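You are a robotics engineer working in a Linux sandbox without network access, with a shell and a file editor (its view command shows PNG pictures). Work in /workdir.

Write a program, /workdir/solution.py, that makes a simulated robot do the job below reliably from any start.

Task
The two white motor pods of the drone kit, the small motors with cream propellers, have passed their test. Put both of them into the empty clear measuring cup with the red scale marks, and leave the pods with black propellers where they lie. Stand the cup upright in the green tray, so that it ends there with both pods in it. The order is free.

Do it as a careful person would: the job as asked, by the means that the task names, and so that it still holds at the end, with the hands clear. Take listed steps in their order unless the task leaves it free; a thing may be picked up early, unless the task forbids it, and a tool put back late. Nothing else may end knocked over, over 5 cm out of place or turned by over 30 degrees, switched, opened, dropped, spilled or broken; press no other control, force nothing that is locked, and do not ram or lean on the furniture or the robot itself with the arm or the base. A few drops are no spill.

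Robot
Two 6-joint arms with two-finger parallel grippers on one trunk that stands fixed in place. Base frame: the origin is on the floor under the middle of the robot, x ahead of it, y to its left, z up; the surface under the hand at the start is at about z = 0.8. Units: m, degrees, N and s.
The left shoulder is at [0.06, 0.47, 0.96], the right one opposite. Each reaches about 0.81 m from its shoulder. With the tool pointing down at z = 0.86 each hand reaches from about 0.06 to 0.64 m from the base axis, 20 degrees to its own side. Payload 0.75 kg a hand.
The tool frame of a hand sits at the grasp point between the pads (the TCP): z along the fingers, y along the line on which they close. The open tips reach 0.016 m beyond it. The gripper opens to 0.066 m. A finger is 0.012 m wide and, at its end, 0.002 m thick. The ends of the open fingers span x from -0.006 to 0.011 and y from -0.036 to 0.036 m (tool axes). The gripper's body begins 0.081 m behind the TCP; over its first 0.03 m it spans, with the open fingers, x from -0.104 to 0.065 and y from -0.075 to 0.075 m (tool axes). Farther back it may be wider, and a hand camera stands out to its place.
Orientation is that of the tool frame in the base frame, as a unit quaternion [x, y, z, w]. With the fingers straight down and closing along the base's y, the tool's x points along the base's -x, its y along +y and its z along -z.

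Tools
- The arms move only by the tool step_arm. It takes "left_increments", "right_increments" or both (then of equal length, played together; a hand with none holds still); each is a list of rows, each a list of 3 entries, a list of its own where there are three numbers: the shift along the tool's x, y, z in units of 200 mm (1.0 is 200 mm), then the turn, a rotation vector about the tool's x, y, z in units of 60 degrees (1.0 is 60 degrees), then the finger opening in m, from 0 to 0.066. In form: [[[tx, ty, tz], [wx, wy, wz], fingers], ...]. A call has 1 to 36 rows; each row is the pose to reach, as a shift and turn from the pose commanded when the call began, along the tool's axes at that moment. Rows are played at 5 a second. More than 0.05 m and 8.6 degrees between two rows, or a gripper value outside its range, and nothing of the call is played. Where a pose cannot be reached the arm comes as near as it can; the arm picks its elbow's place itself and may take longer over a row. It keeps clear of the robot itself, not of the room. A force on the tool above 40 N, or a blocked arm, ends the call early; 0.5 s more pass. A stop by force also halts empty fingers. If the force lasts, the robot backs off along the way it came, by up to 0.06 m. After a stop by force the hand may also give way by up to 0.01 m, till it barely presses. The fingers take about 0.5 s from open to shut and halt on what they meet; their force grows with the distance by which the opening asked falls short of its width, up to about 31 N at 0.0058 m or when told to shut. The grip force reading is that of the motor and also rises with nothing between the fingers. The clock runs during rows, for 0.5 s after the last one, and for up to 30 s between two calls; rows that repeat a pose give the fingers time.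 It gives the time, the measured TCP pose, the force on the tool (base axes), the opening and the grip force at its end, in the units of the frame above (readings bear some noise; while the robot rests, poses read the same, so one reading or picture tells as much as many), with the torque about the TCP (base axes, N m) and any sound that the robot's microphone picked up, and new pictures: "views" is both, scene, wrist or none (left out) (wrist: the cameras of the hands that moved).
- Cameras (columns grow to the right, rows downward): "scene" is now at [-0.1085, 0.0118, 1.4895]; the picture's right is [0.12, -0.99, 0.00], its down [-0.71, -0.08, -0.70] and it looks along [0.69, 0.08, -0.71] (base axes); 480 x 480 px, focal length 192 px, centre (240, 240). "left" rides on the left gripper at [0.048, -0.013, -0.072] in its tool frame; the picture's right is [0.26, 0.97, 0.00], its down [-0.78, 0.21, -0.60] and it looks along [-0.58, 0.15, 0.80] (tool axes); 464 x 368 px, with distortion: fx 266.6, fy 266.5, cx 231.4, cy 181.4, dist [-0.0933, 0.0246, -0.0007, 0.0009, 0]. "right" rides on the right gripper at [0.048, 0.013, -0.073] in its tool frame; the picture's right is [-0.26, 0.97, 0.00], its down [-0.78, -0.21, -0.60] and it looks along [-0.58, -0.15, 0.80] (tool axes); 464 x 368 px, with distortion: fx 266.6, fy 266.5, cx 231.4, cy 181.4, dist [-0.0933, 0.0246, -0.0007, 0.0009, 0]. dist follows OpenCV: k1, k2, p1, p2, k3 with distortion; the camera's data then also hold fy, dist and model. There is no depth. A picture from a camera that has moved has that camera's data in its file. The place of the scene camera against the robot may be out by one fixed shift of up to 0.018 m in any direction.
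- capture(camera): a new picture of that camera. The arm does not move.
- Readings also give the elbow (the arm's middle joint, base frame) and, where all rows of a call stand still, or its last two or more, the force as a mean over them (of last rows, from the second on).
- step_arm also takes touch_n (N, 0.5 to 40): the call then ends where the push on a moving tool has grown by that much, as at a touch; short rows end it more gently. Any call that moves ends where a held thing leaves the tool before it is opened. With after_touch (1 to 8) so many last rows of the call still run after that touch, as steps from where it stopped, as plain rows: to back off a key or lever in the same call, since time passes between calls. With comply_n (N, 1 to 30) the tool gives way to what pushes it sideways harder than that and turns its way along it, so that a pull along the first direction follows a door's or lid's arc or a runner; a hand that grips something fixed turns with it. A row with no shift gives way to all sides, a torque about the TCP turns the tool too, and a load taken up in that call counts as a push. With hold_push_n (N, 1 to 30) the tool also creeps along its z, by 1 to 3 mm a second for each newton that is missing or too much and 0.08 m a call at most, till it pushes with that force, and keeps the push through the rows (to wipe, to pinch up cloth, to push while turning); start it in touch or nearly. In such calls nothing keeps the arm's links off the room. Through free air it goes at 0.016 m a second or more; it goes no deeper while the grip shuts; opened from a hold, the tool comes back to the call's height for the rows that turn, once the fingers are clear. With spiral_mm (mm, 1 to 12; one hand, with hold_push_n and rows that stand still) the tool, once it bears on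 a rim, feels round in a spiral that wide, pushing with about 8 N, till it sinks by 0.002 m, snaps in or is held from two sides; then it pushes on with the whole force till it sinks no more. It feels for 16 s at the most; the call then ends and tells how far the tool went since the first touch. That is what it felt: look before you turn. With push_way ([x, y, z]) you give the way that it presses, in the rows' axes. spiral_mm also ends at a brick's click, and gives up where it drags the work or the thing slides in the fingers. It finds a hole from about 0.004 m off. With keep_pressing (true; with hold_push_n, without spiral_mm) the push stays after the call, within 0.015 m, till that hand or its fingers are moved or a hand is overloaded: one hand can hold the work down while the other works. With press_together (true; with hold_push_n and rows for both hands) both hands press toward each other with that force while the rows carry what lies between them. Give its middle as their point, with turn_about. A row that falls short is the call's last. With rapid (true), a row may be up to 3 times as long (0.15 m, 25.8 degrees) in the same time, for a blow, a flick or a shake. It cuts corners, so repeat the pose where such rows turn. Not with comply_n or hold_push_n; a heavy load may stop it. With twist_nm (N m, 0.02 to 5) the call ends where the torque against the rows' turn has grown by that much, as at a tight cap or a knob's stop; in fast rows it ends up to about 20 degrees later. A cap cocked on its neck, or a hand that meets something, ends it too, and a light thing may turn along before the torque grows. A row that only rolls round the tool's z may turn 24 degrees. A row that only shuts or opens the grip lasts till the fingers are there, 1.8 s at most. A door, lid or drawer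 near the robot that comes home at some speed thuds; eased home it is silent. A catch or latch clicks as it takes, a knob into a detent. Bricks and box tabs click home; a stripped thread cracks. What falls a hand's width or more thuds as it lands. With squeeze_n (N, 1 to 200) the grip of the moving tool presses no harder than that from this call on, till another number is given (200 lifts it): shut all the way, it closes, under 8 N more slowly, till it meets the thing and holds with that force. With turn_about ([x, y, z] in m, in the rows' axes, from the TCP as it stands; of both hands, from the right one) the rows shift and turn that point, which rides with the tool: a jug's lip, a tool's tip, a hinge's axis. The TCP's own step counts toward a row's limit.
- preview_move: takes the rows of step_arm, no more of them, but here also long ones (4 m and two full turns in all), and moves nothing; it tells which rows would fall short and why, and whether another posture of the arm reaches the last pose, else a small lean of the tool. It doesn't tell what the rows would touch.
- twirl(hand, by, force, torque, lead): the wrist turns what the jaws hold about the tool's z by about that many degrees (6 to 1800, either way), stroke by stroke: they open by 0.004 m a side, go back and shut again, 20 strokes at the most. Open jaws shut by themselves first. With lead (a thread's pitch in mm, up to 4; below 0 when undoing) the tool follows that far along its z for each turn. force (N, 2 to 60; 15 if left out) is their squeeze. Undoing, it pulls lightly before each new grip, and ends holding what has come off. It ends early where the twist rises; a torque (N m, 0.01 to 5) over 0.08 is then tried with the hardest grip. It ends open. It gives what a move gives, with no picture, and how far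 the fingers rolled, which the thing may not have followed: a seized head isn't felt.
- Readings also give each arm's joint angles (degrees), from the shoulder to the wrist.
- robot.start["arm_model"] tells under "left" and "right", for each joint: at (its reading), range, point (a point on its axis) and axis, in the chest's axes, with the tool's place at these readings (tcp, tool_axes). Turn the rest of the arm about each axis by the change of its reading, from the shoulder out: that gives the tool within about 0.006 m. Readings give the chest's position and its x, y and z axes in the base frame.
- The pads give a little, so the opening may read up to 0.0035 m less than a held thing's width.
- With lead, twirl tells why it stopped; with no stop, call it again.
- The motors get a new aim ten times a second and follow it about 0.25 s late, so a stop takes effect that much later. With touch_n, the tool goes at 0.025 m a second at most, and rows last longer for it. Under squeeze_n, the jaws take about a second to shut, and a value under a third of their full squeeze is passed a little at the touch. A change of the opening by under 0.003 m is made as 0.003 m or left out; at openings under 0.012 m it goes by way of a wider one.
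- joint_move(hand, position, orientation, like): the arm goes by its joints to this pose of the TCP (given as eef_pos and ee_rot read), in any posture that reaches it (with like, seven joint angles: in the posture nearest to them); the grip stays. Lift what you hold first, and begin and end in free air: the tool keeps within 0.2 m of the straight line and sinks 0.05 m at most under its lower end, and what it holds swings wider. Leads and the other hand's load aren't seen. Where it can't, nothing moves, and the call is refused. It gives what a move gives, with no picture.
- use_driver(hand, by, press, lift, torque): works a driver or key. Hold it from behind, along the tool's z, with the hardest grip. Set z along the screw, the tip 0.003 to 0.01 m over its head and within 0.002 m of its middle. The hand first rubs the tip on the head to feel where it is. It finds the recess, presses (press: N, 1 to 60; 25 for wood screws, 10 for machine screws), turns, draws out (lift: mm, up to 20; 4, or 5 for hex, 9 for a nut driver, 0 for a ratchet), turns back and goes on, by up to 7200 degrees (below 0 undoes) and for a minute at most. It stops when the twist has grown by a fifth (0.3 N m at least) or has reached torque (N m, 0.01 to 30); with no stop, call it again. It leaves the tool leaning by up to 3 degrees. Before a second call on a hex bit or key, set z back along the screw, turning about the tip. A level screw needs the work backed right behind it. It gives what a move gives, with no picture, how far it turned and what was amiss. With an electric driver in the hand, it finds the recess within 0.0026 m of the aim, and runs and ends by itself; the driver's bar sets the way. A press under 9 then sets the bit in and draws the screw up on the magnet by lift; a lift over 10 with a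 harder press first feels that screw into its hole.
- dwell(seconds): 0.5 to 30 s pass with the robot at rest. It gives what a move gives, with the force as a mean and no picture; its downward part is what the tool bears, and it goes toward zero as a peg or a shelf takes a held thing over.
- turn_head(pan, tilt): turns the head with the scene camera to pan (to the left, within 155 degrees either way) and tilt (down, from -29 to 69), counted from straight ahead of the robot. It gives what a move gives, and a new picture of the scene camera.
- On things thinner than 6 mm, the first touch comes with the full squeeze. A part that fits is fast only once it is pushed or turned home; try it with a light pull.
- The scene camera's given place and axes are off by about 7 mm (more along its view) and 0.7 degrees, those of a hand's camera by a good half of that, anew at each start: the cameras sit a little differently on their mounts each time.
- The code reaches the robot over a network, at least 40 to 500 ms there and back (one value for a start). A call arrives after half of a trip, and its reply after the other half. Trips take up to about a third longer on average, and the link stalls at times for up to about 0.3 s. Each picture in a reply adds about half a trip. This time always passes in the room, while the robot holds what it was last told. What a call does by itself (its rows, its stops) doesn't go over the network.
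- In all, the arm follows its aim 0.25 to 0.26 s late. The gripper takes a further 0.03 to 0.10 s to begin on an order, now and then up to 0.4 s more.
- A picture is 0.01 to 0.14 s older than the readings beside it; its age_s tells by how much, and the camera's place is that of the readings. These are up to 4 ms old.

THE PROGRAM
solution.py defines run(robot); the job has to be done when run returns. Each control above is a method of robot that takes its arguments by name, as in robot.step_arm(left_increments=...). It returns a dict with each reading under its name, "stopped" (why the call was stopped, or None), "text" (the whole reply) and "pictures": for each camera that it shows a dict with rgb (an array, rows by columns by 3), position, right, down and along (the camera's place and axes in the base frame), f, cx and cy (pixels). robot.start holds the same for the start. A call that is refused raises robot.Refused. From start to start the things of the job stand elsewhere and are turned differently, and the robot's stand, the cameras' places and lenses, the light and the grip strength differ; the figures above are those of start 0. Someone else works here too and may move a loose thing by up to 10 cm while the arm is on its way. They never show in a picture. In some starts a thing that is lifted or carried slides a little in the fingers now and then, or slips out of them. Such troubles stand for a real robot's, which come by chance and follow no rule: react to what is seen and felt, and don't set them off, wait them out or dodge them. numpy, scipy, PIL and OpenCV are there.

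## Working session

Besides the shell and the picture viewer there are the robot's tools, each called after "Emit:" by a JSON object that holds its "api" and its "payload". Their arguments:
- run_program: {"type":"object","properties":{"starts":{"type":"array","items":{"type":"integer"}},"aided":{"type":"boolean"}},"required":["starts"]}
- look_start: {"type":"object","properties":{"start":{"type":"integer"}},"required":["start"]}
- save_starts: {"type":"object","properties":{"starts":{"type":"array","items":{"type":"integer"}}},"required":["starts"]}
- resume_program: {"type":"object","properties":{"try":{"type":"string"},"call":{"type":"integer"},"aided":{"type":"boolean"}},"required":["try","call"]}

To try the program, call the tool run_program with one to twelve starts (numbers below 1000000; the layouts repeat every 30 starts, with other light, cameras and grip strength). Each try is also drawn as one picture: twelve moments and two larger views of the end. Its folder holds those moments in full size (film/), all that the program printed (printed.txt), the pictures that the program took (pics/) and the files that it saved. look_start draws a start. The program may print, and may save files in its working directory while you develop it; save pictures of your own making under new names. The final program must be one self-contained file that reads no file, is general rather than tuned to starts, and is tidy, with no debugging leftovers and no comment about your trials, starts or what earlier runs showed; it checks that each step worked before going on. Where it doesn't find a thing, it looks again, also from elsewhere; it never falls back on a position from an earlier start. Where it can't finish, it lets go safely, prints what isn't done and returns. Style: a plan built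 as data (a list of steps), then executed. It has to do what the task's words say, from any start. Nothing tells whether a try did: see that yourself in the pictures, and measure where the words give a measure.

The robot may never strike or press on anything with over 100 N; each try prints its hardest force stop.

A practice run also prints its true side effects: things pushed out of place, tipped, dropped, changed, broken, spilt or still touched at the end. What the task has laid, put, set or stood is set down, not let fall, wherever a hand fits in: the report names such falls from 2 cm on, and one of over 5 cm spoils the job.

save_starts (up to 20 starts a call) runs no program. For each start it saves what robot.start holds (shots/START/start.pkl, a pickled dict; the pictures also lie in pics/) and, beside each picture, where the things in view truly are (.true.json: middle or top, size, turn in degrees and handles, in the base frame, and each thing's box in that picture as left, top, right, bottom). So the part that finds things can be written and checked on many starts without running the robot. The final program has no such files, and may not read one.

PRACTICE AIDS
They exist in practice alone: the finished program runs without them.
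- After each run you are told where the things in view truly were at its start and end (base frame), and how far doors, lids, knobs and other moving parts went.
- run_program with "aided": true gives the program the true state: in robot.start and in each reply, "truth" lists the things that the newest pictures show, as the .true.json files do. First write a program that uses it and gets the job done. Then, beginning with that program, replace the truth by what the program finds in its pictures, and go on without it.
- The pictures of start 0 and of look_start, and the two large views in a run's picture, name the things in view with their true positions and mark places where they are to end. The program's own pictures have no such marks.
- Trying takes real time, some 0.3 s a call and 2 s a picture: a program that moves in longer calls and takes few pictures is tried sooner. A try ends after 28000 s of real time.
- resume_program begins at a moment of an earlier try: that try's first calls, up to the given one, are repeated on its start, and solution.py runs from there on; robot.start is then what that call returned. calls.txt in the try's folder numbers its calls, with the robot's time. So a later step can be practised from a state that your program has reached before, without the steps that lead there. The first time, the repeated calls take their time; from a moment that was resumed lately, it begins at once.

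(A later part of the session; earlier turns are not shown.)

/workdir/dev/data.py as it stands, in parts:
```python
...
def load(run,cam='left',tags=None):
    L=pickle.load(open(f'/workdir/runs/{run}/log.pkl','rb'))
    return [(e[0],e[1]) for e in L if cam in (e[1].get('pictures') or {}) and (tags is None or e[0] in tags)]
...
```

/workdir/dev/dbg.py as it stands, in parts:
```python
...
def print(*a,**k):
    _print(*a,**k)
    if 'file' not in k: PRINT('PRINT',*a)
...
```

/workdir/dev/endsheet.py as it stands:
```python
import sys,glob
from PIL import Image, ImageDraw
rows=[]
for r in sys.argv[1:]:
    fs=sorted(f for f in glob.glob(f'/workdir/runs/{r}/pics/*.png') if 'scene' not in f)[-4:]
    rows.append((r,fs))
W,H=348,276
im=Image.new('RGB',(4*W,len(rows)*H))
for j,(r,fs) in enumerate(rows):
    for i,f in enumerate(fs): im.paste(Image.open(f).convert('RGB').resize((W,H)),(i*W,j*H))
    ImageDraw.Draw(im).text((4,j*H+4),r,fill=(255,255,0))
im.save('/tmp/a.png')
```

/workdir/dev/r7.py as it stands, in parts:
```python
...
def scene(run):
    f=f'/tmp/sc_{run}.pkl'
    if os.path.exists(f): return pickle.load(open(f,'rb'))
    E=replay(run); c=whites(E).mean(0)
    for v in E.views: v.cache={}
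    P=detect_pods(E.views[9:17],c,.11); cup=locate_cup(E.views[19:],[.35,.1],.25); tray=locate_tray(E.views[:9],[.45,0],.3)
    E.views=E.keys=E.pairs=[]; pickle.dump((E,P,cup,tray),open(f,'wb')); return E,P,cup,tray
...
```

View /tmp/a.png

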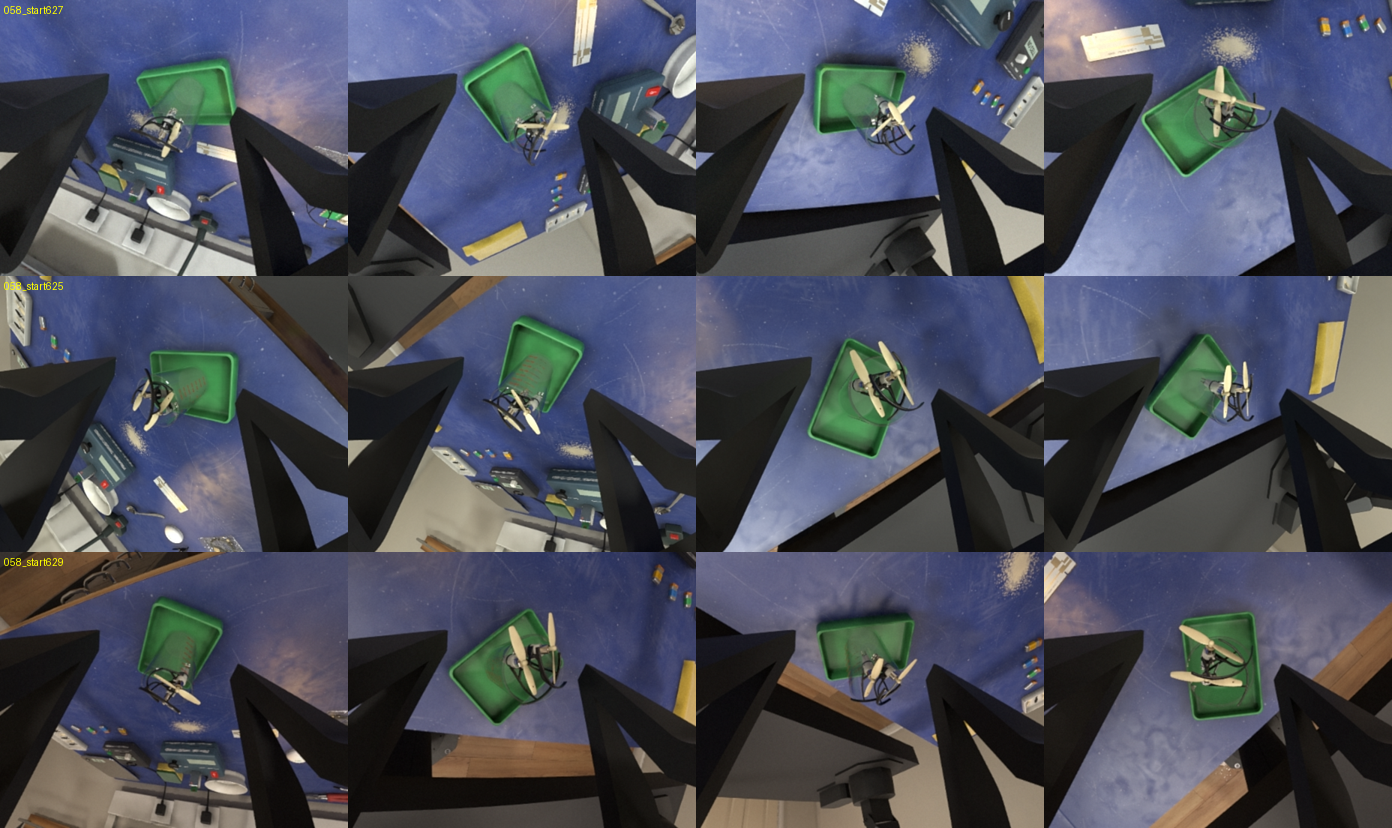

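Emit:
{"api": "run_program", "payload": {"starts": [649,650,651,652,653,654]}}

```text
start 649: the program ran to its end; ended at 569 s after 201 calls; force stops 0; side effects: none; picture: runs/059_start649/film.png
truly, at the start (base frame, m): white clockwise motor pod middle [0.654, 0.069, 0.82], turned 2.0 degrees; measuring cup middle [0.28, 0.162, 0.84], turned 9.0 degrees; white clockwise motor pod middle [0.578, 0.002, 0.816], turned -63.0 degrees; green pass tray top [0.273, -0.132, 0.803], turned -103.0 degrees; pass tray middle [0.273, -0.132, 0.811], turned -103.0 degrees; arm card middle [0.497, 0.134, 0.804], turned 177.0 degrees; hub power key middle [0.523, 0.323, 0.806], slid to -0.0 (shut 0.0, open 0.002); guide cover middle [0.56, 0.141, 0.803], turned to -0.0 degrees (shut 0.0, open 178.0); build guide middle [0.56, 0.141, 0.802], turned -86.0 degrees; zip bag middle [0.508, 0.018, 0.803], its own corners [[0.462, 0.05, 0.804], [0.458, -0.008, 0.805], [0.552, -0.014, 0.802], [0.556, 0.044, 0.805]], 100% lying open; charging lead middle [0.507, 0.02, 0.801]; USB plug middle [0.518, 0.024, 0.803], turned -124.0 degrees; arm card middle [0.532, -0.124, 0.801], turned -88.0 degrees; parts list middle [0.565, 0.139, 0.8], its own corners [[0.487, 0.188, 0.8], [0.494, 0.08, 0.8], [0.644, 0.091, 0.8], [0.636, 0.198, 0.8]], 100% lying open; arm card middle [0.591, 0.131, 0.806], turned 180.0 degrees; arm card middle [0.597, 0.142, 0.804], turned -180.0 degrees
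truly, at the end (base frame, m): white clockwise motor pod middle [0.275, -0.133, 0.877], turned -155.0 degrees; measuring cup middle [0.274, -0.134, 0.844], turned 8.0 degrees; white clockwise motor pod middle [0.271, -0.134, 0.866], turned -113.0 degrees; green pass tray top [0.273, -0.132, 0.803], turned -103.0 degrees; flight hub middle [0.55, 0.35, 0.809], turned -90.0 degrees; charger mode slider middle [0.602, -0.466, 0.838], slid to 0.0 (shut 0.0, open 0.032); flight cell middle [0.518, -0.446, 0.804], turned -7.0 degrees; guide cover middle [0.56, 0.141, 0.803], turned to -0.0 degrees (shut 0.0, open 178.0); throttle dial middle [0.6, -0.32, 0.852], turned to 0.0 degrees (shut 0.0, open 120.0); mixing pot middle [0.7, 0.2, 0.82], turned -90.0 degrees; flight cell middle [0.51, -0.502, 0.804], turned 6.0 degrees; arm card middle [0.591, 0.131, 0.806], turned 180.0 degrees; arm card middle [0.497, 0.134, 0.804], turned 177.0 degrees; charger start key middle [0.603, -0.536, 0.833], slid to -0.0 (shut 0.0, open 0.002); flight cell middle [0.518, -0.558, 0.804], turned 19.0 degrees; cell charger middle [0.64, -0.5, 0.817], turned -90.0 degrees
truly, parts that move: hub power key slides from 0 (shut) to 2 (open) mm: -0 at the start, -0 to -0 on the way, -0 at the end; guide cover turns from 0 (shut) to 178 (open) degrees: -0 at the start, -0 to -0 on the way, -0 at the end; throttle dial turns from 0 (shut) to 120 (open) degrees: 0 at the start, 0 to 0 on the way, 0 at the end; thrust stand switch turns from 0 (shut) to 24 (open) degrees: 0 at the start, 0 to 0 on the way, 0 at the end; propeller turns from 0 (shut) to 360 (open) degrees: 1.3 at the start, -0.2 to 29.9 on the way, 0.1 at the end; test key slides from 0 (shut) to 2 (open) mm: -0 at the start, -0 to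 -0 on the way, -0 at the end; charger mode slider slides from 0 (shut) to 32 (open) mm: 0 at the start, 0 to 0 on the way, 0 at the end; propeller turns from 0 (shut) to 360 (open) degrees: 0 at the start, -0.2 to 0 on the way, -0.2 at the end
Both white pods are in the cup, and the cup stands in the tray.

start 650: the program ran to its end; ended at 620 s after 235 calls; force stops 0; side effects: none; picture: runs/059_start650/film.png
truly, at the start (base frame, m): white clockwise motor pod middle [0.654, 0.119, 0.82], turned 2.0 degrees; measuring cup middle [0.277, 0.161, 0.84], turned 166.0 degrees; white clockwise motor pod middle [0.578, 0.052, 0.816], turned -63.0 degrees; green pass tray top [0.335, -0.083, 0.803], turned -16.0 degrees; pass tray middle [0.335, -0.083, 0.811], turned -16.0 degrees; arm card middle [0.497, 0.184, 0.804], turned 177.0 degrees; micro plug middle [0.478, 0.056, 0.802], turned -93.0 degrees; hub power key middle [0.523, 0.373, 0.806], slid to -0.0 (shut 0.0, open 0.002); zip bag middle [0.508, 0.068, 0.803], its own corners [[0.462, 0.1, 0.804], [0.458, 0.042, 0.805], [0.552, 0.036, 0.802], [0.556, 0.094, 0.805]], 100% lying open; charging lead middle [0.507, 0.07, 0.801]; guide cover middle [0.56, 0.191, 0.803], turned to -0.0 degrees (shut 0.0, open 178.0); arm card middle [0.532, -0.074, 0.801], turned -88.0 degrees; build guide middle [0.56, 0.191, 0.802], turned -86.0 degrees; USB plug middle [0.518, 0.074, 0.803], turned -124.0 degrees; parts list middle [0.565, 0.189, 0.8], its own corners [[0.487, 0.238, 0.8], [0.494, 0.13, 0.8], [0.644, 0.141, 0.8], [0.636, 0.248, 0.8]], 100% lying open; flight hub middle [0.55, 0.4, 0.809], turned -90.0 degrees
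truly, at the end (base frame, m): white clockwise motor pod middle [0.328, -0.087, 0.882], turned -162.0 degrees; measuring cup middle [0.335, -0.084, 0.844], turned 156.0 degrees; white clockwise motor pod middle [0.341, -0.086, 0.865], turned -114.0 degrees; green pass tray top [0.335, -0.083, 0.803], turned -16.0 degrees; charger mode slider middle [0.602, -0.416, 0.838], slid to 0.0 (shut 0.0, open 0.032); charger start key middle [0.603, -0.486, 0.833], slid to -0.0 (shut 0.0, open 0.002); flight hub middle [0.55, 0.4, 0.809], turned -90.0 degrees; guide cover middle [0.56, 0.191, 0.803], turned to -0.0 degrees (shut 0.0, open 178.0); arm card middle [0.591, 0.181, 0.806], turned 180.0 degrees; arm card middle [0.497, 0.184, 0.804], turned 177.0 degrees; cell charger middle [0.64, -0.45, 0.817], turned -90.0 degrees; flight cell middle [0.518, -0.396, 0.804], turned -7.0 degrees; flight cell middle [0.51, -0.452, 0.804], turned 6.0 degrees; mixing pot middle [0.7, 0.25, 0.82], turned -90.0 degrees; flight cell middle [0.518, -0.508, 0.804], turned 19.0 degrees; flight cell middle [0.51, -0.564, 0.804], turned 32.0 degrees
truly, parts that move: hub power key slides from 0 (shut) to 2 (open) mm: -0 at the start, -0 to -0 on the way, -0 at the end; guide cover turns from 0 (shut) to 178 (open) degrees: -0 at the start, -0 to -0 on the way, -0 at the end; thrust stand switch turns from 0 (shut) to 24 (open) degrees: 0 at the start, 0 to 0 on the way, 0 at the end; throttle dial turns from 0 (shut) to 120 (open) degrees: 0 at the start, 0 to 0 on the way, 0 at the end; charger mode slider slides from 0 (shut) to 32 (open) mm: 0 at the start, 0 to 0 on the way, 0 at the end; propeller turns from 0 (shut) to 360 (open) degrees: 0 at the start, -3.1 to 1.3 on the way, 0.1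 at the end; propeller turns from 0 (shut) to 360 (open) degrees: 0 at the start, 0 to 0 on the way, 0 at the end; propeller turns from 0 (shut) to 360 (open) degrees: 1.3 at the start, 1.3 to 1.3 on the way, 1.3 at the end
Trying to take hold of the cup: the cup may have been moved.
Trying to find the cup and see what is in it: the cup has been moved.
Both white pods are in the cup, and the cup stands in the tray.

start 651: the program ran to its end; ended at 420 s after 165 calls; force stops 0; side effects: none; picture: runs/059_start651/film.png
truly, at the start (base frame, m): white clockwise motor pod middle [0.654, 0.119, 0.82], turned 2.0 degrees; measuring cup middle [0.317, 0.23, 0.84], turned 162.0 degrees; white clockwise motor pod middle [0.578, 0.052, 0.816], turned -63.0 degrees; green pass tray top [0.373, -0.04, 0.803], turned 9.0 degrees; duster middle [0.32, -0.639, 0.804], its own corners [[0.226, -0.564, 0.801], [0.237, -0.733, 0.801], [0.416, -0.72, 0.801], [0.403, -0.557, 0.801]], 95% lying open; spare clockwise propeller middle [0.504, -0.666, 0.807], turned -98.0 degrees; spare anticlockwise propeller middle [0.526, -0.67, 0.807], turned -95.0 degrees; flight cell middle [0.51, -0.564, 0.804], turned 32.0 degrees; spare clockwise propeller middle [0.548, -0.674, 0.807], turned -92.0 degrees; arm card middle [0.497, 0.184, 0.804], turned 177.0 degrees; propeller tray middle [0.56, -0.67, 0.809], turned -90.0 degrees; spare anticlockwise propeller middle [0.57, -0.666, 0.807], turned -89.0 degrees; flight cell middle [0.518, -0.508, 0.804], turned 19.0 degrees; spare clockwise propeller middle [0.592, -0.67, 0.807], turned -86.0 degrees; flight cell middle [0.51, -0.452, 0.804], turned 6.0 degrees; spare anticlockwise propeller middle [0.614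, -0.674, 0.807], turned -83.0 degrees
truly, at the end (base frame, m): white clockwise motor pod middle [0.369, -0.041, 0.877], turned 168.0 degrees; measuring cup middle [0.374, -0.042, 0.844], turned 162.0 degrees; white clockwise motor pod middle [0.38, -0.045, 0.864], turned -114.0 degrees; green pass tray top [0.373, -0.04, 0.803], turned 9.0 degrees; flight hub middle [0.55, 0.4, 0.809], turned -90.0 degrees; guide cover middle [0.56, 0.191, 0.803], turned to -0.0 degrees (shut 0.0, open 178.0); duster middle [0.32, -0.639, 0.804], its own corners [[0.226, -0.564, 0.801], [0.237, -0.733, 0.801], [0.416, -0.72, 0.801], [0.403, -0.557, 0.801]], 95% lying open; arm card middle [0.597, 0.192, 0.804], turned -180.0 degrees; arm card middle [0.591, 0.181, 0.806], turned 180.0 degrees; arm card middle [0.497, 0.184, 0.804], turned 177.0 degrees; mixing pot middle [0.7, 0.25, 0.82], turned -90.0 degrees; spare clockwise propeller middle [0.504, -0.666, 0.807], turned -98.0 degrees; black anticlockwise motor pod middle [0.589, 0.116, 0.821], turned 87.0 degrees; spare anticlockwise propeller middle [0.526, -0.67, 0.807], turned -95.0 degrees; flight cell middle [0.51, -0.564, 0.804], turned 32.0 degrees; spare clockwise propeller middle [0.548, -0.674, 0.807], turned -92.0 degrees
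truly, parts that move: guide cover turns from 0 (shut) to 178 (open) degrees: -0 at the start, -0 to -0 on the way, -0 at the end; hub power key slides from 0 (shut) to 2 (open) mm: -0 at the start, -0 to -0 on the way, -0 at the end; propeller turns from 0 (shut) to 360 (open) degrees: 0 at the start, -9.3 to 3.1 on the way, -0 at the end; propeller turns from 0 (shut) to 360 (open) degrees: 1.3 at the start, 1.3 to 1.3 on the way, 1.3 at the end; propeller turns from 0 (shut) to 360 (open) degrees: 0 at the start, 0 to 0.5 on the way, 0.5 at the end; propeller turns from 0 (shut) to 360 (open) degrees: 0 at the start, 0 to 0 on the way, 0 at the end; propeller turns from 0 (shut) to 360 (open) degrees: 0 at the start, 0 to 0 on the way, 0 at the end; propeller turns from 0 (shut) to 360 (open) degrees: 1.4 at the start, 1.4 to 1.4 on the way, 1.4 at the end
Both white pods are in the cup, and the cup stands in the tray.

start 652: the program ran to its end; ended at 692 s after 248 calls; force stops 0; side effects: none; picture: runs/059_start652/film.png
truly, at the start (base frame, m): white clockwise motor pod middle [0.654, 0.169, 0.82], turned 2.0 degrees; measuring cup middle [0.363, 0.116, 0.84], turned 62.0 degrees; white clockwise motor pod middle [0.578, 0.102, 0.816], turned -63.0 degrees; green pass tray top [0.267, -0.033, 0.803], turned 88.0 degrees; pass tray middle [0.267, -0.033, 0.811], turned 88.0 degrees; arm card middle [0.497, 0.234, 0.804], turned 177.0 degrees; micro plug middle [0.478, 0.106, 0.802], turned -93.0 degrees; guide cover middle [0.56, 0.241, 0.803], turned to -0.0 degrees (shut 0.0, open 178.0); build guide middle [0.56, 0.241, 0.802], turned -86.0 degrees; zip bag middle [0.508, 0.118, 0.803], its own corners [[0.462, 0.15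, 0.804], [0.458, 0.092, 0.805], [0.552, 0.086, 0.802], [0.556, 0.144, 0.805]], 100% lying open; charging lead middle [0.507, 0.12, 0.801]; parts list middle [0.565, 0.239, 0.8], its own corners [[0.487, 0.288, 0.8], [0.494, 0.18, 0.8], [0.644, 0.191, 0.8], [0.636, 0.298, 0.8]], 100% lying open; hub power key middle [0.523, 0.423, 0.806], slid to -0.0 (shut 0.0, open 0.002); arm card middle [0.532, -0.024, 0.801], turned -88.0 degrees; arm card middle [0.591, 0.231, 0.806], turned 180.0 degrees; arm card middle [0.597, 0.242, 0.804], turned -180.0 degrees
truly, at the end (base frame, m): white clockwise motor pod middle [0.261, -0.031, 0.875], turned 132.0 degrees; measuring cup middle [0.266, -0.034, 0.844], turned 74.0 degrees; white clockwise motor pod middle [0.27, -0.037, 0.864], turned -130.0 degrees; green pass tray top [0.267, -0.033, 0.803], turned 87.0 degrees; guide cover middle [0.56, 0.241, 0.803], turned to -0.0 degrees (shut 0.0, open 178.0); arm card middle [0.591, 0.231, 0.806], turned 180.0 degrees; arm card middle [0.497, 0.234, 0.804], turned 177.0 degrees; charger start key middle [0.603, -0.436, 0.833], slid to -0.0 (shut 0.0, open 0.002); charger mode slider middle [0.602, -0.366, 0.838], slid to 0.0 (shut 0.0, open 0.032); black anticlockwise motor pod middle [0.589, 0.166, 0.821], turned 87.0 degrees; mixing pot middle [0.7, 0.3, 0.82], turned -90.0 degrees; flight cell middle [0.518, -0.458, 0.804], turned 19.0 degrees; flight cell middle [0.51, -0.402, 0.804], turned 6.0 degrees; cell charger middle [0.64, -0.4, 0.817], turned -90.0 degrees; flight hub middle [0.55, 0.45, 0.809], turned -90.0 degrees; flight cell middle [0.51, -0.514, 0.804], turned 32.0 degrees
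truly, parts that move: guide cover turns from 0 (shut) to 178 (open) degrees: -0 at the start, -0 to -0 on the way, -0 at the end; hub power key slides from 0 (shut) to 2 (open) mm: -0 at the start, -0 to -0 on the way, -0 at the end; throttle dial turns from 0 (shut) to 120 (open) degrees: 0 at the start, 0 to 0 on the way, 0 at the end; propeller turns from 0 (shut) to 360 (open) degrees: 1.3 at the start, 0 to 5 on the way, 1.3 at the end; charger mode slider slides from 0 (shut) to 32 (open) mm: 0 at the start, 0 to 0 on the way, 0 at the end; propeller turns from 0 (shut) to 360 (open) degrees: 0 at the start, 0 to 0 on the way, 0 at the end; propeller turns from 0 (shut) to 360 (open) degrees: 1.3 at the start, 1.3 to 1.3 on the way, 1.3 at the end; charger start key slides from 0 (shut) to 2 (open) mm: -0 at the start, -0 to -0 on the way, -0 at the end
Trying to find the cup and see what is in it: the cup has been moved.
Both white pods are in the cup, and the cup stands in the tray.

start 653: the program ran to its end; ended at 533 s after 199 calls; force stops 0; side effects: none; picture: runs/059_start653/film.png
truly, at the start (base frame, m): measuring cup middle [0.272, 0.065, 0.84], turned -21.0 degrees; white clockwise motor pod middle [0.578, 0.102, 0.816], turned -63.0 degrees; green pass tray top [0.279, -0.135, 0.803], turned -146.0 degrees; pass tray middle [0.279, -0.135, 0.811], turned -146.0 degrees; torn arm card middle [0.515, 0.728, 0.801], turned -96.0 degrees; arm card middle [0.532, -0.024, 0.801], turned -88.0 degrees; throttle dial middle [0.6, -0.22, 0.852], turned to 0.0 degrees (shut 0.0, open 120.0); zip bag middle [0.508, 0.118, 0.803], its own corners [[0.462, 0.15, 0.804], [0.458, 0.092, 0.805], [0.552, 0.086, 0.802],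 [0.556, 0.144, 0.805]], 100% lying open; charging lead middle [0.507, 0.12, 0.801]; remote throttle middle [0.642, 0.652, 0.836], slid to 0.0 (shut 0.0, open 0.036); remote power key middle [0.643, 0.598, 0.831], slid to -0.0 (shut 0.0, open 0.002); flight cell middle [0.518, -0.346, 0.804], turned -7.0 degrees; thrust stand middle [0.63, -0.18, 0.846], turned -90.0 degrees
truly, at the end (base frame, m): white clockwise motor pod middle [0.275, -0.138, 0.877], turned -173.0 degrees; measuring cup middle [0.276, -0.135, 0.844], turned -24.0 degrees; white clockwise motor pod middle [0.273, -0.137, 0.866], turned -138.0 degrees; green pass tray top [0.279, -0.135, 0.803], turned -146.0 degrees; guide cover middle [0.56, 0.241, 0.803], turned to -0.0 degrees (shut 0.0, open 178.0); build guide middle [0.56, 0.241, 0.802], turned -86.0 degrees; arm card middle [0.591, 0.231, 0.806], turned 180.0 degrees; arm card middle [0.597, 0.242, 0.804], turned -180.0 degrees; arm card middle [0.497, 0.234, 0.804], turned 177.0 degrees; black anticlockwise motor pod middle [0.589, 0.166, 0.821], turned 87.0 degrees; mixing pot middle [0.7, 0.3, 0.82], turned -90.0 degrees; charger start key middle [0.603, -0.436, 0.833], slid to -0.0 (shut 0.0, open 0.002); charger mode slider middle [0.602, -0.366, 0.838], slid to 0.0 (shut 0.0, open 0.032); flight hub middle [0.55, 0.45, 0.809], turned -90.0 degrees; flight cell middle [0.518, -0.458, 0.804], turned 19.0 degrees; flight cell middle [0.51, -0.402, 0.804], turned 6.0 degrees
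truly, parts that move: throttle dial turns from 0 (shut) to 120 (open) degrees: 0 at the start, 0 to 0 on the way, 0 at the end; remote throttle slides from 0 (shut) to 36 (open) mm: 0 at the start, 0 to 0 on the way, 0 at the end; remote power key slides from 0 (shut) to 2 (open) mm: -0 at the start, -0 to -0 on the way, -0 at the end; charger mode slider slides from 0 (shut) to 32 (open) mm: 0 at the start, 0 to 0 on the way, 0 at the end; guide cover turns from 0 (shut) to 178 (open) degrees: -0 at the start, -0 to -0 on the way, -0 at the end; propeller turns from 0 (shut) to 360 (open) degrees: 1.3 at the start, 1.3 to 1.3 on the way, 1.3 at the end; hub power key slides from 0 (shut) to 2 (open) mm: -0 at the start, -0 to -0 on the way, -0 at the end; propeller turns from 0 (shut) to 360 (open) degrees: 0 at the start, 0 to 0 on the way, 0 at the end
Both white pods are in the cup, and the cup stands in the tray.

start 654: the program ran to its end; ended at 493 s after 207 calls; force stops 0; side effects: none; picture: runs/059_start654/film.png
truly, at the start (base frame, m): measuring cup middle [0.26, 0.048, 0.84], turned 147.0 degrees; white clockwise motor pod middle [0.578, 0.052, 0.816], turned -63.0 degrees; green pass tray top [0.267, -0.111, 0.803], turned 45.0 degrees; pass tray middle [0.267, -0.111, 0.811], turned 45.0 degrees; torn arm card middle [0.516, 0.678, 0.801], turned -96.0 degrees; arm card middle [0.532, -0.075, 0.801], turned -88.0 degrees; zip bag middle [0.508, 0.068, 0.803], its own corners [[0.462, 0.1, 0.804], [0.458, 0.042, 0.805], [0.552, 0.036, 0.802], [0.556, 0.094, 0.805]], 100% lying open; remote throttle middle [0.642, 0.602, 0.836], slid to 0.0 (shut 0.0, open 0.036); throttle dial middle [0.6, -0.27, 0.852], turned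 to 0.0 degrees (shut 0.0, open 120.0); reject tray middle [0.64, 0.85, 0.811], turned -90.0 degrees; drone canopy middle [0.618, 0.011, 0.809], turned -90.0 degrees
truly, at the end (base frame, m): white clockwise motor pod middle [0.266, -0.113, 0.878], turned 175.0 degrees; measuring cup middle [0.266, -0.113, 0.844], turned 147.0 degrees; white clockwise motor pod middle [0.263, -0.112, 0.866], turned -135.0 degrees; green pass tray top [0.267, -0.111, 0.803], turned 45.0 degrees; flight hub middle [0.55, 0.4, 0.809], turned -90.0 degrees; guide cover middle [0.56, 0.19, 0.803], turned to -0.0 degrees (shut 0.0, open 178.0); arm card middle [0.597, 0.192, 0.804], turned -180.0 degrees; arm card middle [0.591, 0.181, 0.806], turned 180.0 degrees; arm card middle [0.497, 0.184, 0.804], turned 177.0 degrees; charger mode slider middle [0.602, -0.416, 0.838], slid to 0.0 (shut 0.0, open 0.032); mixing pot middle [0.7, 0.25, 0.82], turned -90.0 degrees; flight cell middle [0.51, -0.452, 0.804], turned 6.0 degrees; flight cell middle [0.518, -0.396, 0.804], turned -7.0 degrees; charger start key middle [0.603, -0.486, 0.833], slid to -0.0 (shut 0.0, open 0.002); flight cell middle [0.518, -0.508, 0.804], turned 19.0 degrees; flight cell middle [0.51, -0.564, 0.804], turned 32.0 degrees
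truly, parts that move: remote throttle slides from 0 (shut) to 36 (open) mm: 0 at the start, 0 to 0 on the way, 0 at the end; throttle dial turns from 0 (shut) to 120 (open) degrees: 0 at the start, 0 to 0 on the way, 0 at the end; thrust stand switch turns from 0 (shut) to 24 (open) degrees: 0 at the start, 0 to 0 on the way, 0 at the end; test key slides from 0 (shut) to 2 (open) mm: -0 at the start, -0 to -0 on the way, -0 at the end; guide cover turns from 0 (shut) to 178 (open) degrees: -0 at the start, -0 to -0 on the way, -0 at the end; propeller turns from 0 (shut) to 360 (open) degrees: 1.3 at the start, 1.3 to 1.3 on the way, 1.3 at the end; propeller turns from 0 (shut) to 360 (open) degrees: 0 at the start, 0 to 0 on the way, 0 at the end; charger mode slider slides from 0 (shut) to 32 (open) mm: 0 at the start, 0 to 0 on the way, 0 at the end
Trying to find the cup and see what is in it: the cup has been moved.
Both white pods are in the cup, and the cup stands in the tray.
```

```bash
cd /workdir; python dev/endsheet.py 059_start650 059_start654 059_start652
```

```text
(no output)
```

View /tmp/a.png

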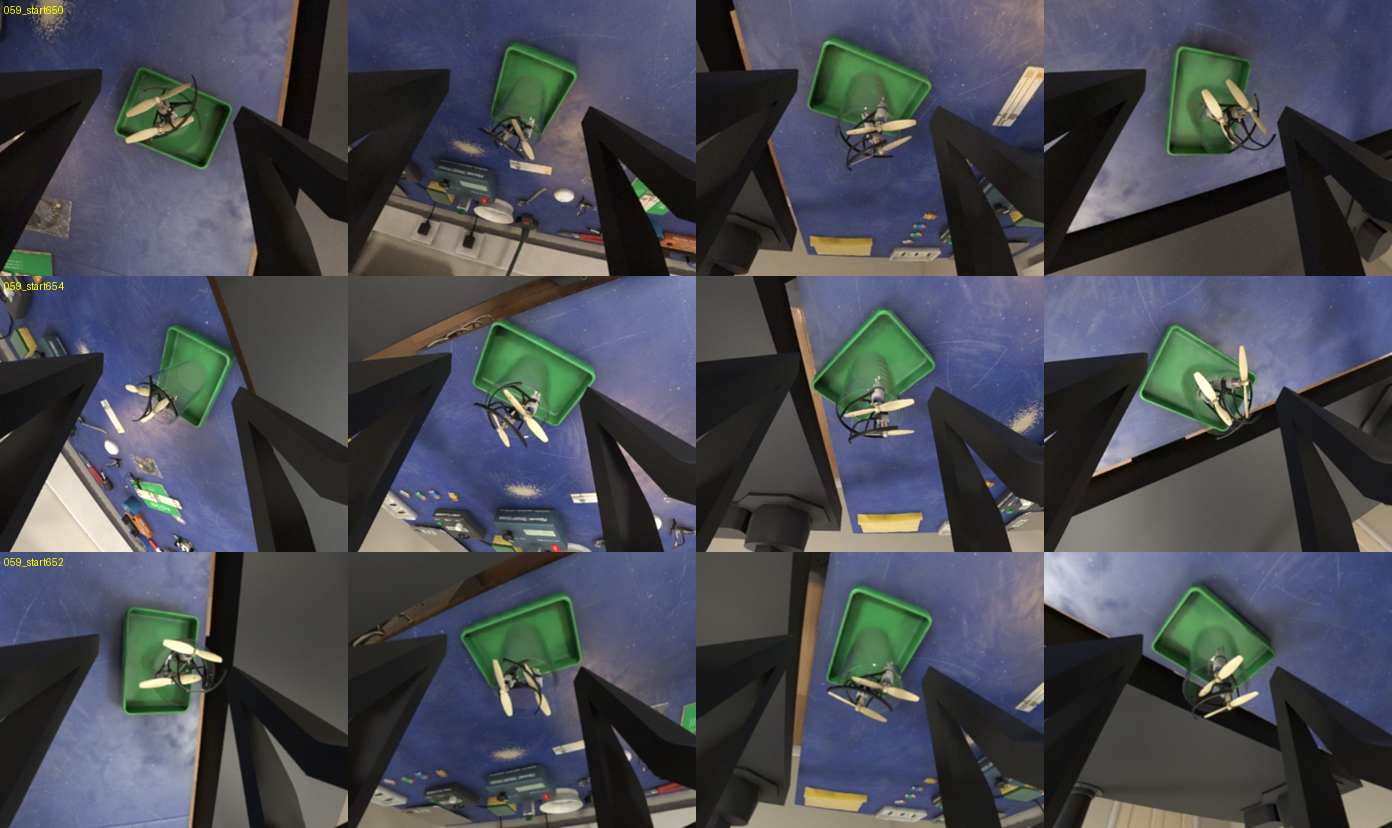

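```bash
cd /workdir; ls runs/058_start618; cat runs/058_start618/printed.txt | head; python - <<'E'
import json,glob
f=sorted(glob.glob('/workdir/shots/*/pics/*scene.true.json'))[:1]
print(f)
for x in f:
    d=json.load(open(x))
    T=d if isinstance(d,list) else d.get('things',d)
    for t in T:
        if any(k in json.dumps(t) for k in ('white clockwise','measuring cup','pass tray','goal')): print(t)
E
sed -n 1,75p src/e_pods.py
```

```text
calls.txt
film
film.png
pics
printed.txt
solution.py
Both white pods are in the cup, and the cup stands in the tray.
['/workdir/shots/0/pics/000_scene.true.json']
{'name': 'measuring cup', 'centre': [0.315, 0.273, 0.84], 'size': [0.06, 0.058, 0.08], 'yaw': -127.0, 'tilt': 0, 'foot_top_z': [0.8, 0.88], 'box': [183, 262, 200, 283]}
{'name': 'green pass tray', 'top': [0.319, -0.116, 0.803], 'size': [0.11, 0.075], 'yaw': 153.0}
{'name': 'pass tray', 'centre': [0.319, -0.116, 0.811], 'size': [0.12, 0.085, 0.022], 'yaw': 153.0, 'tilt': 0, 'foot_top_z': [0.8, 0.822], 'box': [272, 270, 302, 302]}


# ---------------------------------------------------------------- the pods
# A pod's frame has its origin at the propeller's hub, z along the shaft and x toward the middle of the guard.

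GUARD_RADIUS, GUARD_LEVEL, GUARD_SPAN, BLADE_LEVEL, SLEEVE_LEVEL = 0.034, 0.002, 55.0, -0.0015, -0.028
POD_MIDDLE, POD_BALANCE = np.array([0.015, 0.0, -0.0185]), np.array([0.003, 0.0, -0.018])
BODY = np.array([[-39, 3.9], [-36, 4.6], [-31, 5.1], [-26, 5.4], [-20, 5.5], [-15, 5.7], [-11, 3.7], [-7, 3.7]]) / 1000
ON_THE_BENCH, IN_THE_CUP = (0.0, 0.062), (0.03, 0.13)
LEAST_HELD = 0.1


def guard_arc(degrees):
    a = np.radians(degrees)
    return np.stack([GUARD_RADIUS * np.cos(a), GUARD_RADIUS * np.sin(a), GUARD_LEVEL + 0 * a], -1)


def struts(count):
    t = np.linspace(0.08, 0.96, count)[:, None]
    curve = np.hstack([(1 - t) ** 3, 3 * t * (1 - t) ** 2, 3 * t * t * (1 - t), t ** 3]) @ np.array(
        [[3.2, 6.2, -18.8], [11.3, 9.2, -14.4], [26.0, 14.1, -18.4], [30.0, 15.4, 1.2]]) / 1000
    return [curve, curve * [1, -1, 1]]


def sections(line, width, depth, across=(0.1, 1.0, 0.2)):
    """Elliptic cross-sections along a line: the middle and two half axes of each."""
    way = unit(np.gradient(line, axis=0))
    second = unit(np.cross(way, across))
    return np.stack([line, np.cross(second, way) * np.reshape(width, (-1, 1)), second * np.reshape(depth, (-1, 1))], 1)


def guard_sections():
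    arc = sections(guard_arc(np.linspace(1 - GUARD_SPAN, GUARD_SPAN - 1, 23)), 0.0016, 0.0007, UP)
    return np.concatenate([arc] + [sections(line, 0.0011, 0.0011) for line in struts(11)])


def body_sections():
    level = np.linspace(-0.036, -0.013, 10)
    radius = np.interp(level, BODY[:6, 0], BODY[:6, 1])
    hub = [[-0.001 * UP, 0.0027 * np.eye(3)[n], 0.0027 * np.eye(3)[n - 1]] for n in range(3)]
    return np.concatenate([sections(level[:, None] * UP, radius, radius), hub])


def clamp_sections(toward):
    """The black band round the body, on the side that faces this way."""
    a = np.arctan2(toward[1], toward[0]) + np.radians(np.linspace(-60, 60, 9))
    return sections(np.c_[0.0058 * np.cos(a), 0.0058 * np.sin(a), -0.0227 + 0 * a], 0.0006, 0.0006, UP)


def blade_sections(degrees):
    out = np.linspace(0.006, 0.027, 7)
    width = np.interp(out, [0.006, 0.013, 0.02, 0.027], [0.003, 0.0043, 0.0041, 0.0028])
    blade = sections(np.c_[out, 0 * out, BLADE_LEVEL + 0 * out], width, 0.0005, [0.0, 0.96, -0.28])
    return np.concatenate([blade @ turn(2, degrees + half).T for half in (0, 180)])


def pod_balls(blade):
    """The pod as small balls (x, y, z, radius); the first 25 are the guard's arc, the last 16 the propeller."""
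    out = np.r_[np.linspace(-0.0283, -0.005, 8), np.linspace(0.005, 0.0283, 8)]
    parts = [(guard_arc(np.linspace(-GUARD_SPAN, GUARD_SPAN, 25)), 0.0012), (np.concatenate(struts(13)), 0.0012),
             (BODY[:, :1] * UP, BODY[:, 1]), (-0.001 * UP[None], 0.0026),
             (out[:, None] * turn(2, blade)[:, 0] + BLADE_LEVEL * UP, 0.0022)]
    return np.concatenate([np.c_[middles, np.broadcast_to(radius, len(middles))] for middles, radius in parts])


def climb(score, spread, rounds, count=96):
    """Random search, from zeros, for the few numbers with the best score."""
    chance, mean, scatter = np.random.default_rng(0), np.zeros(len(spread)), np.diag(np.square(spread))
    for _ in range(rounds):
        tries = chance.multivariate_normal(mean, scatter, count, method="eigh")
        best = tries[np.argsort(-score(tries))[:count // 8]]
        scatter, mean = 0.45 * scatter + 0.55 * (best - mean).T @ (best - mean) / len(best), best.mean(0)
    return mean
```

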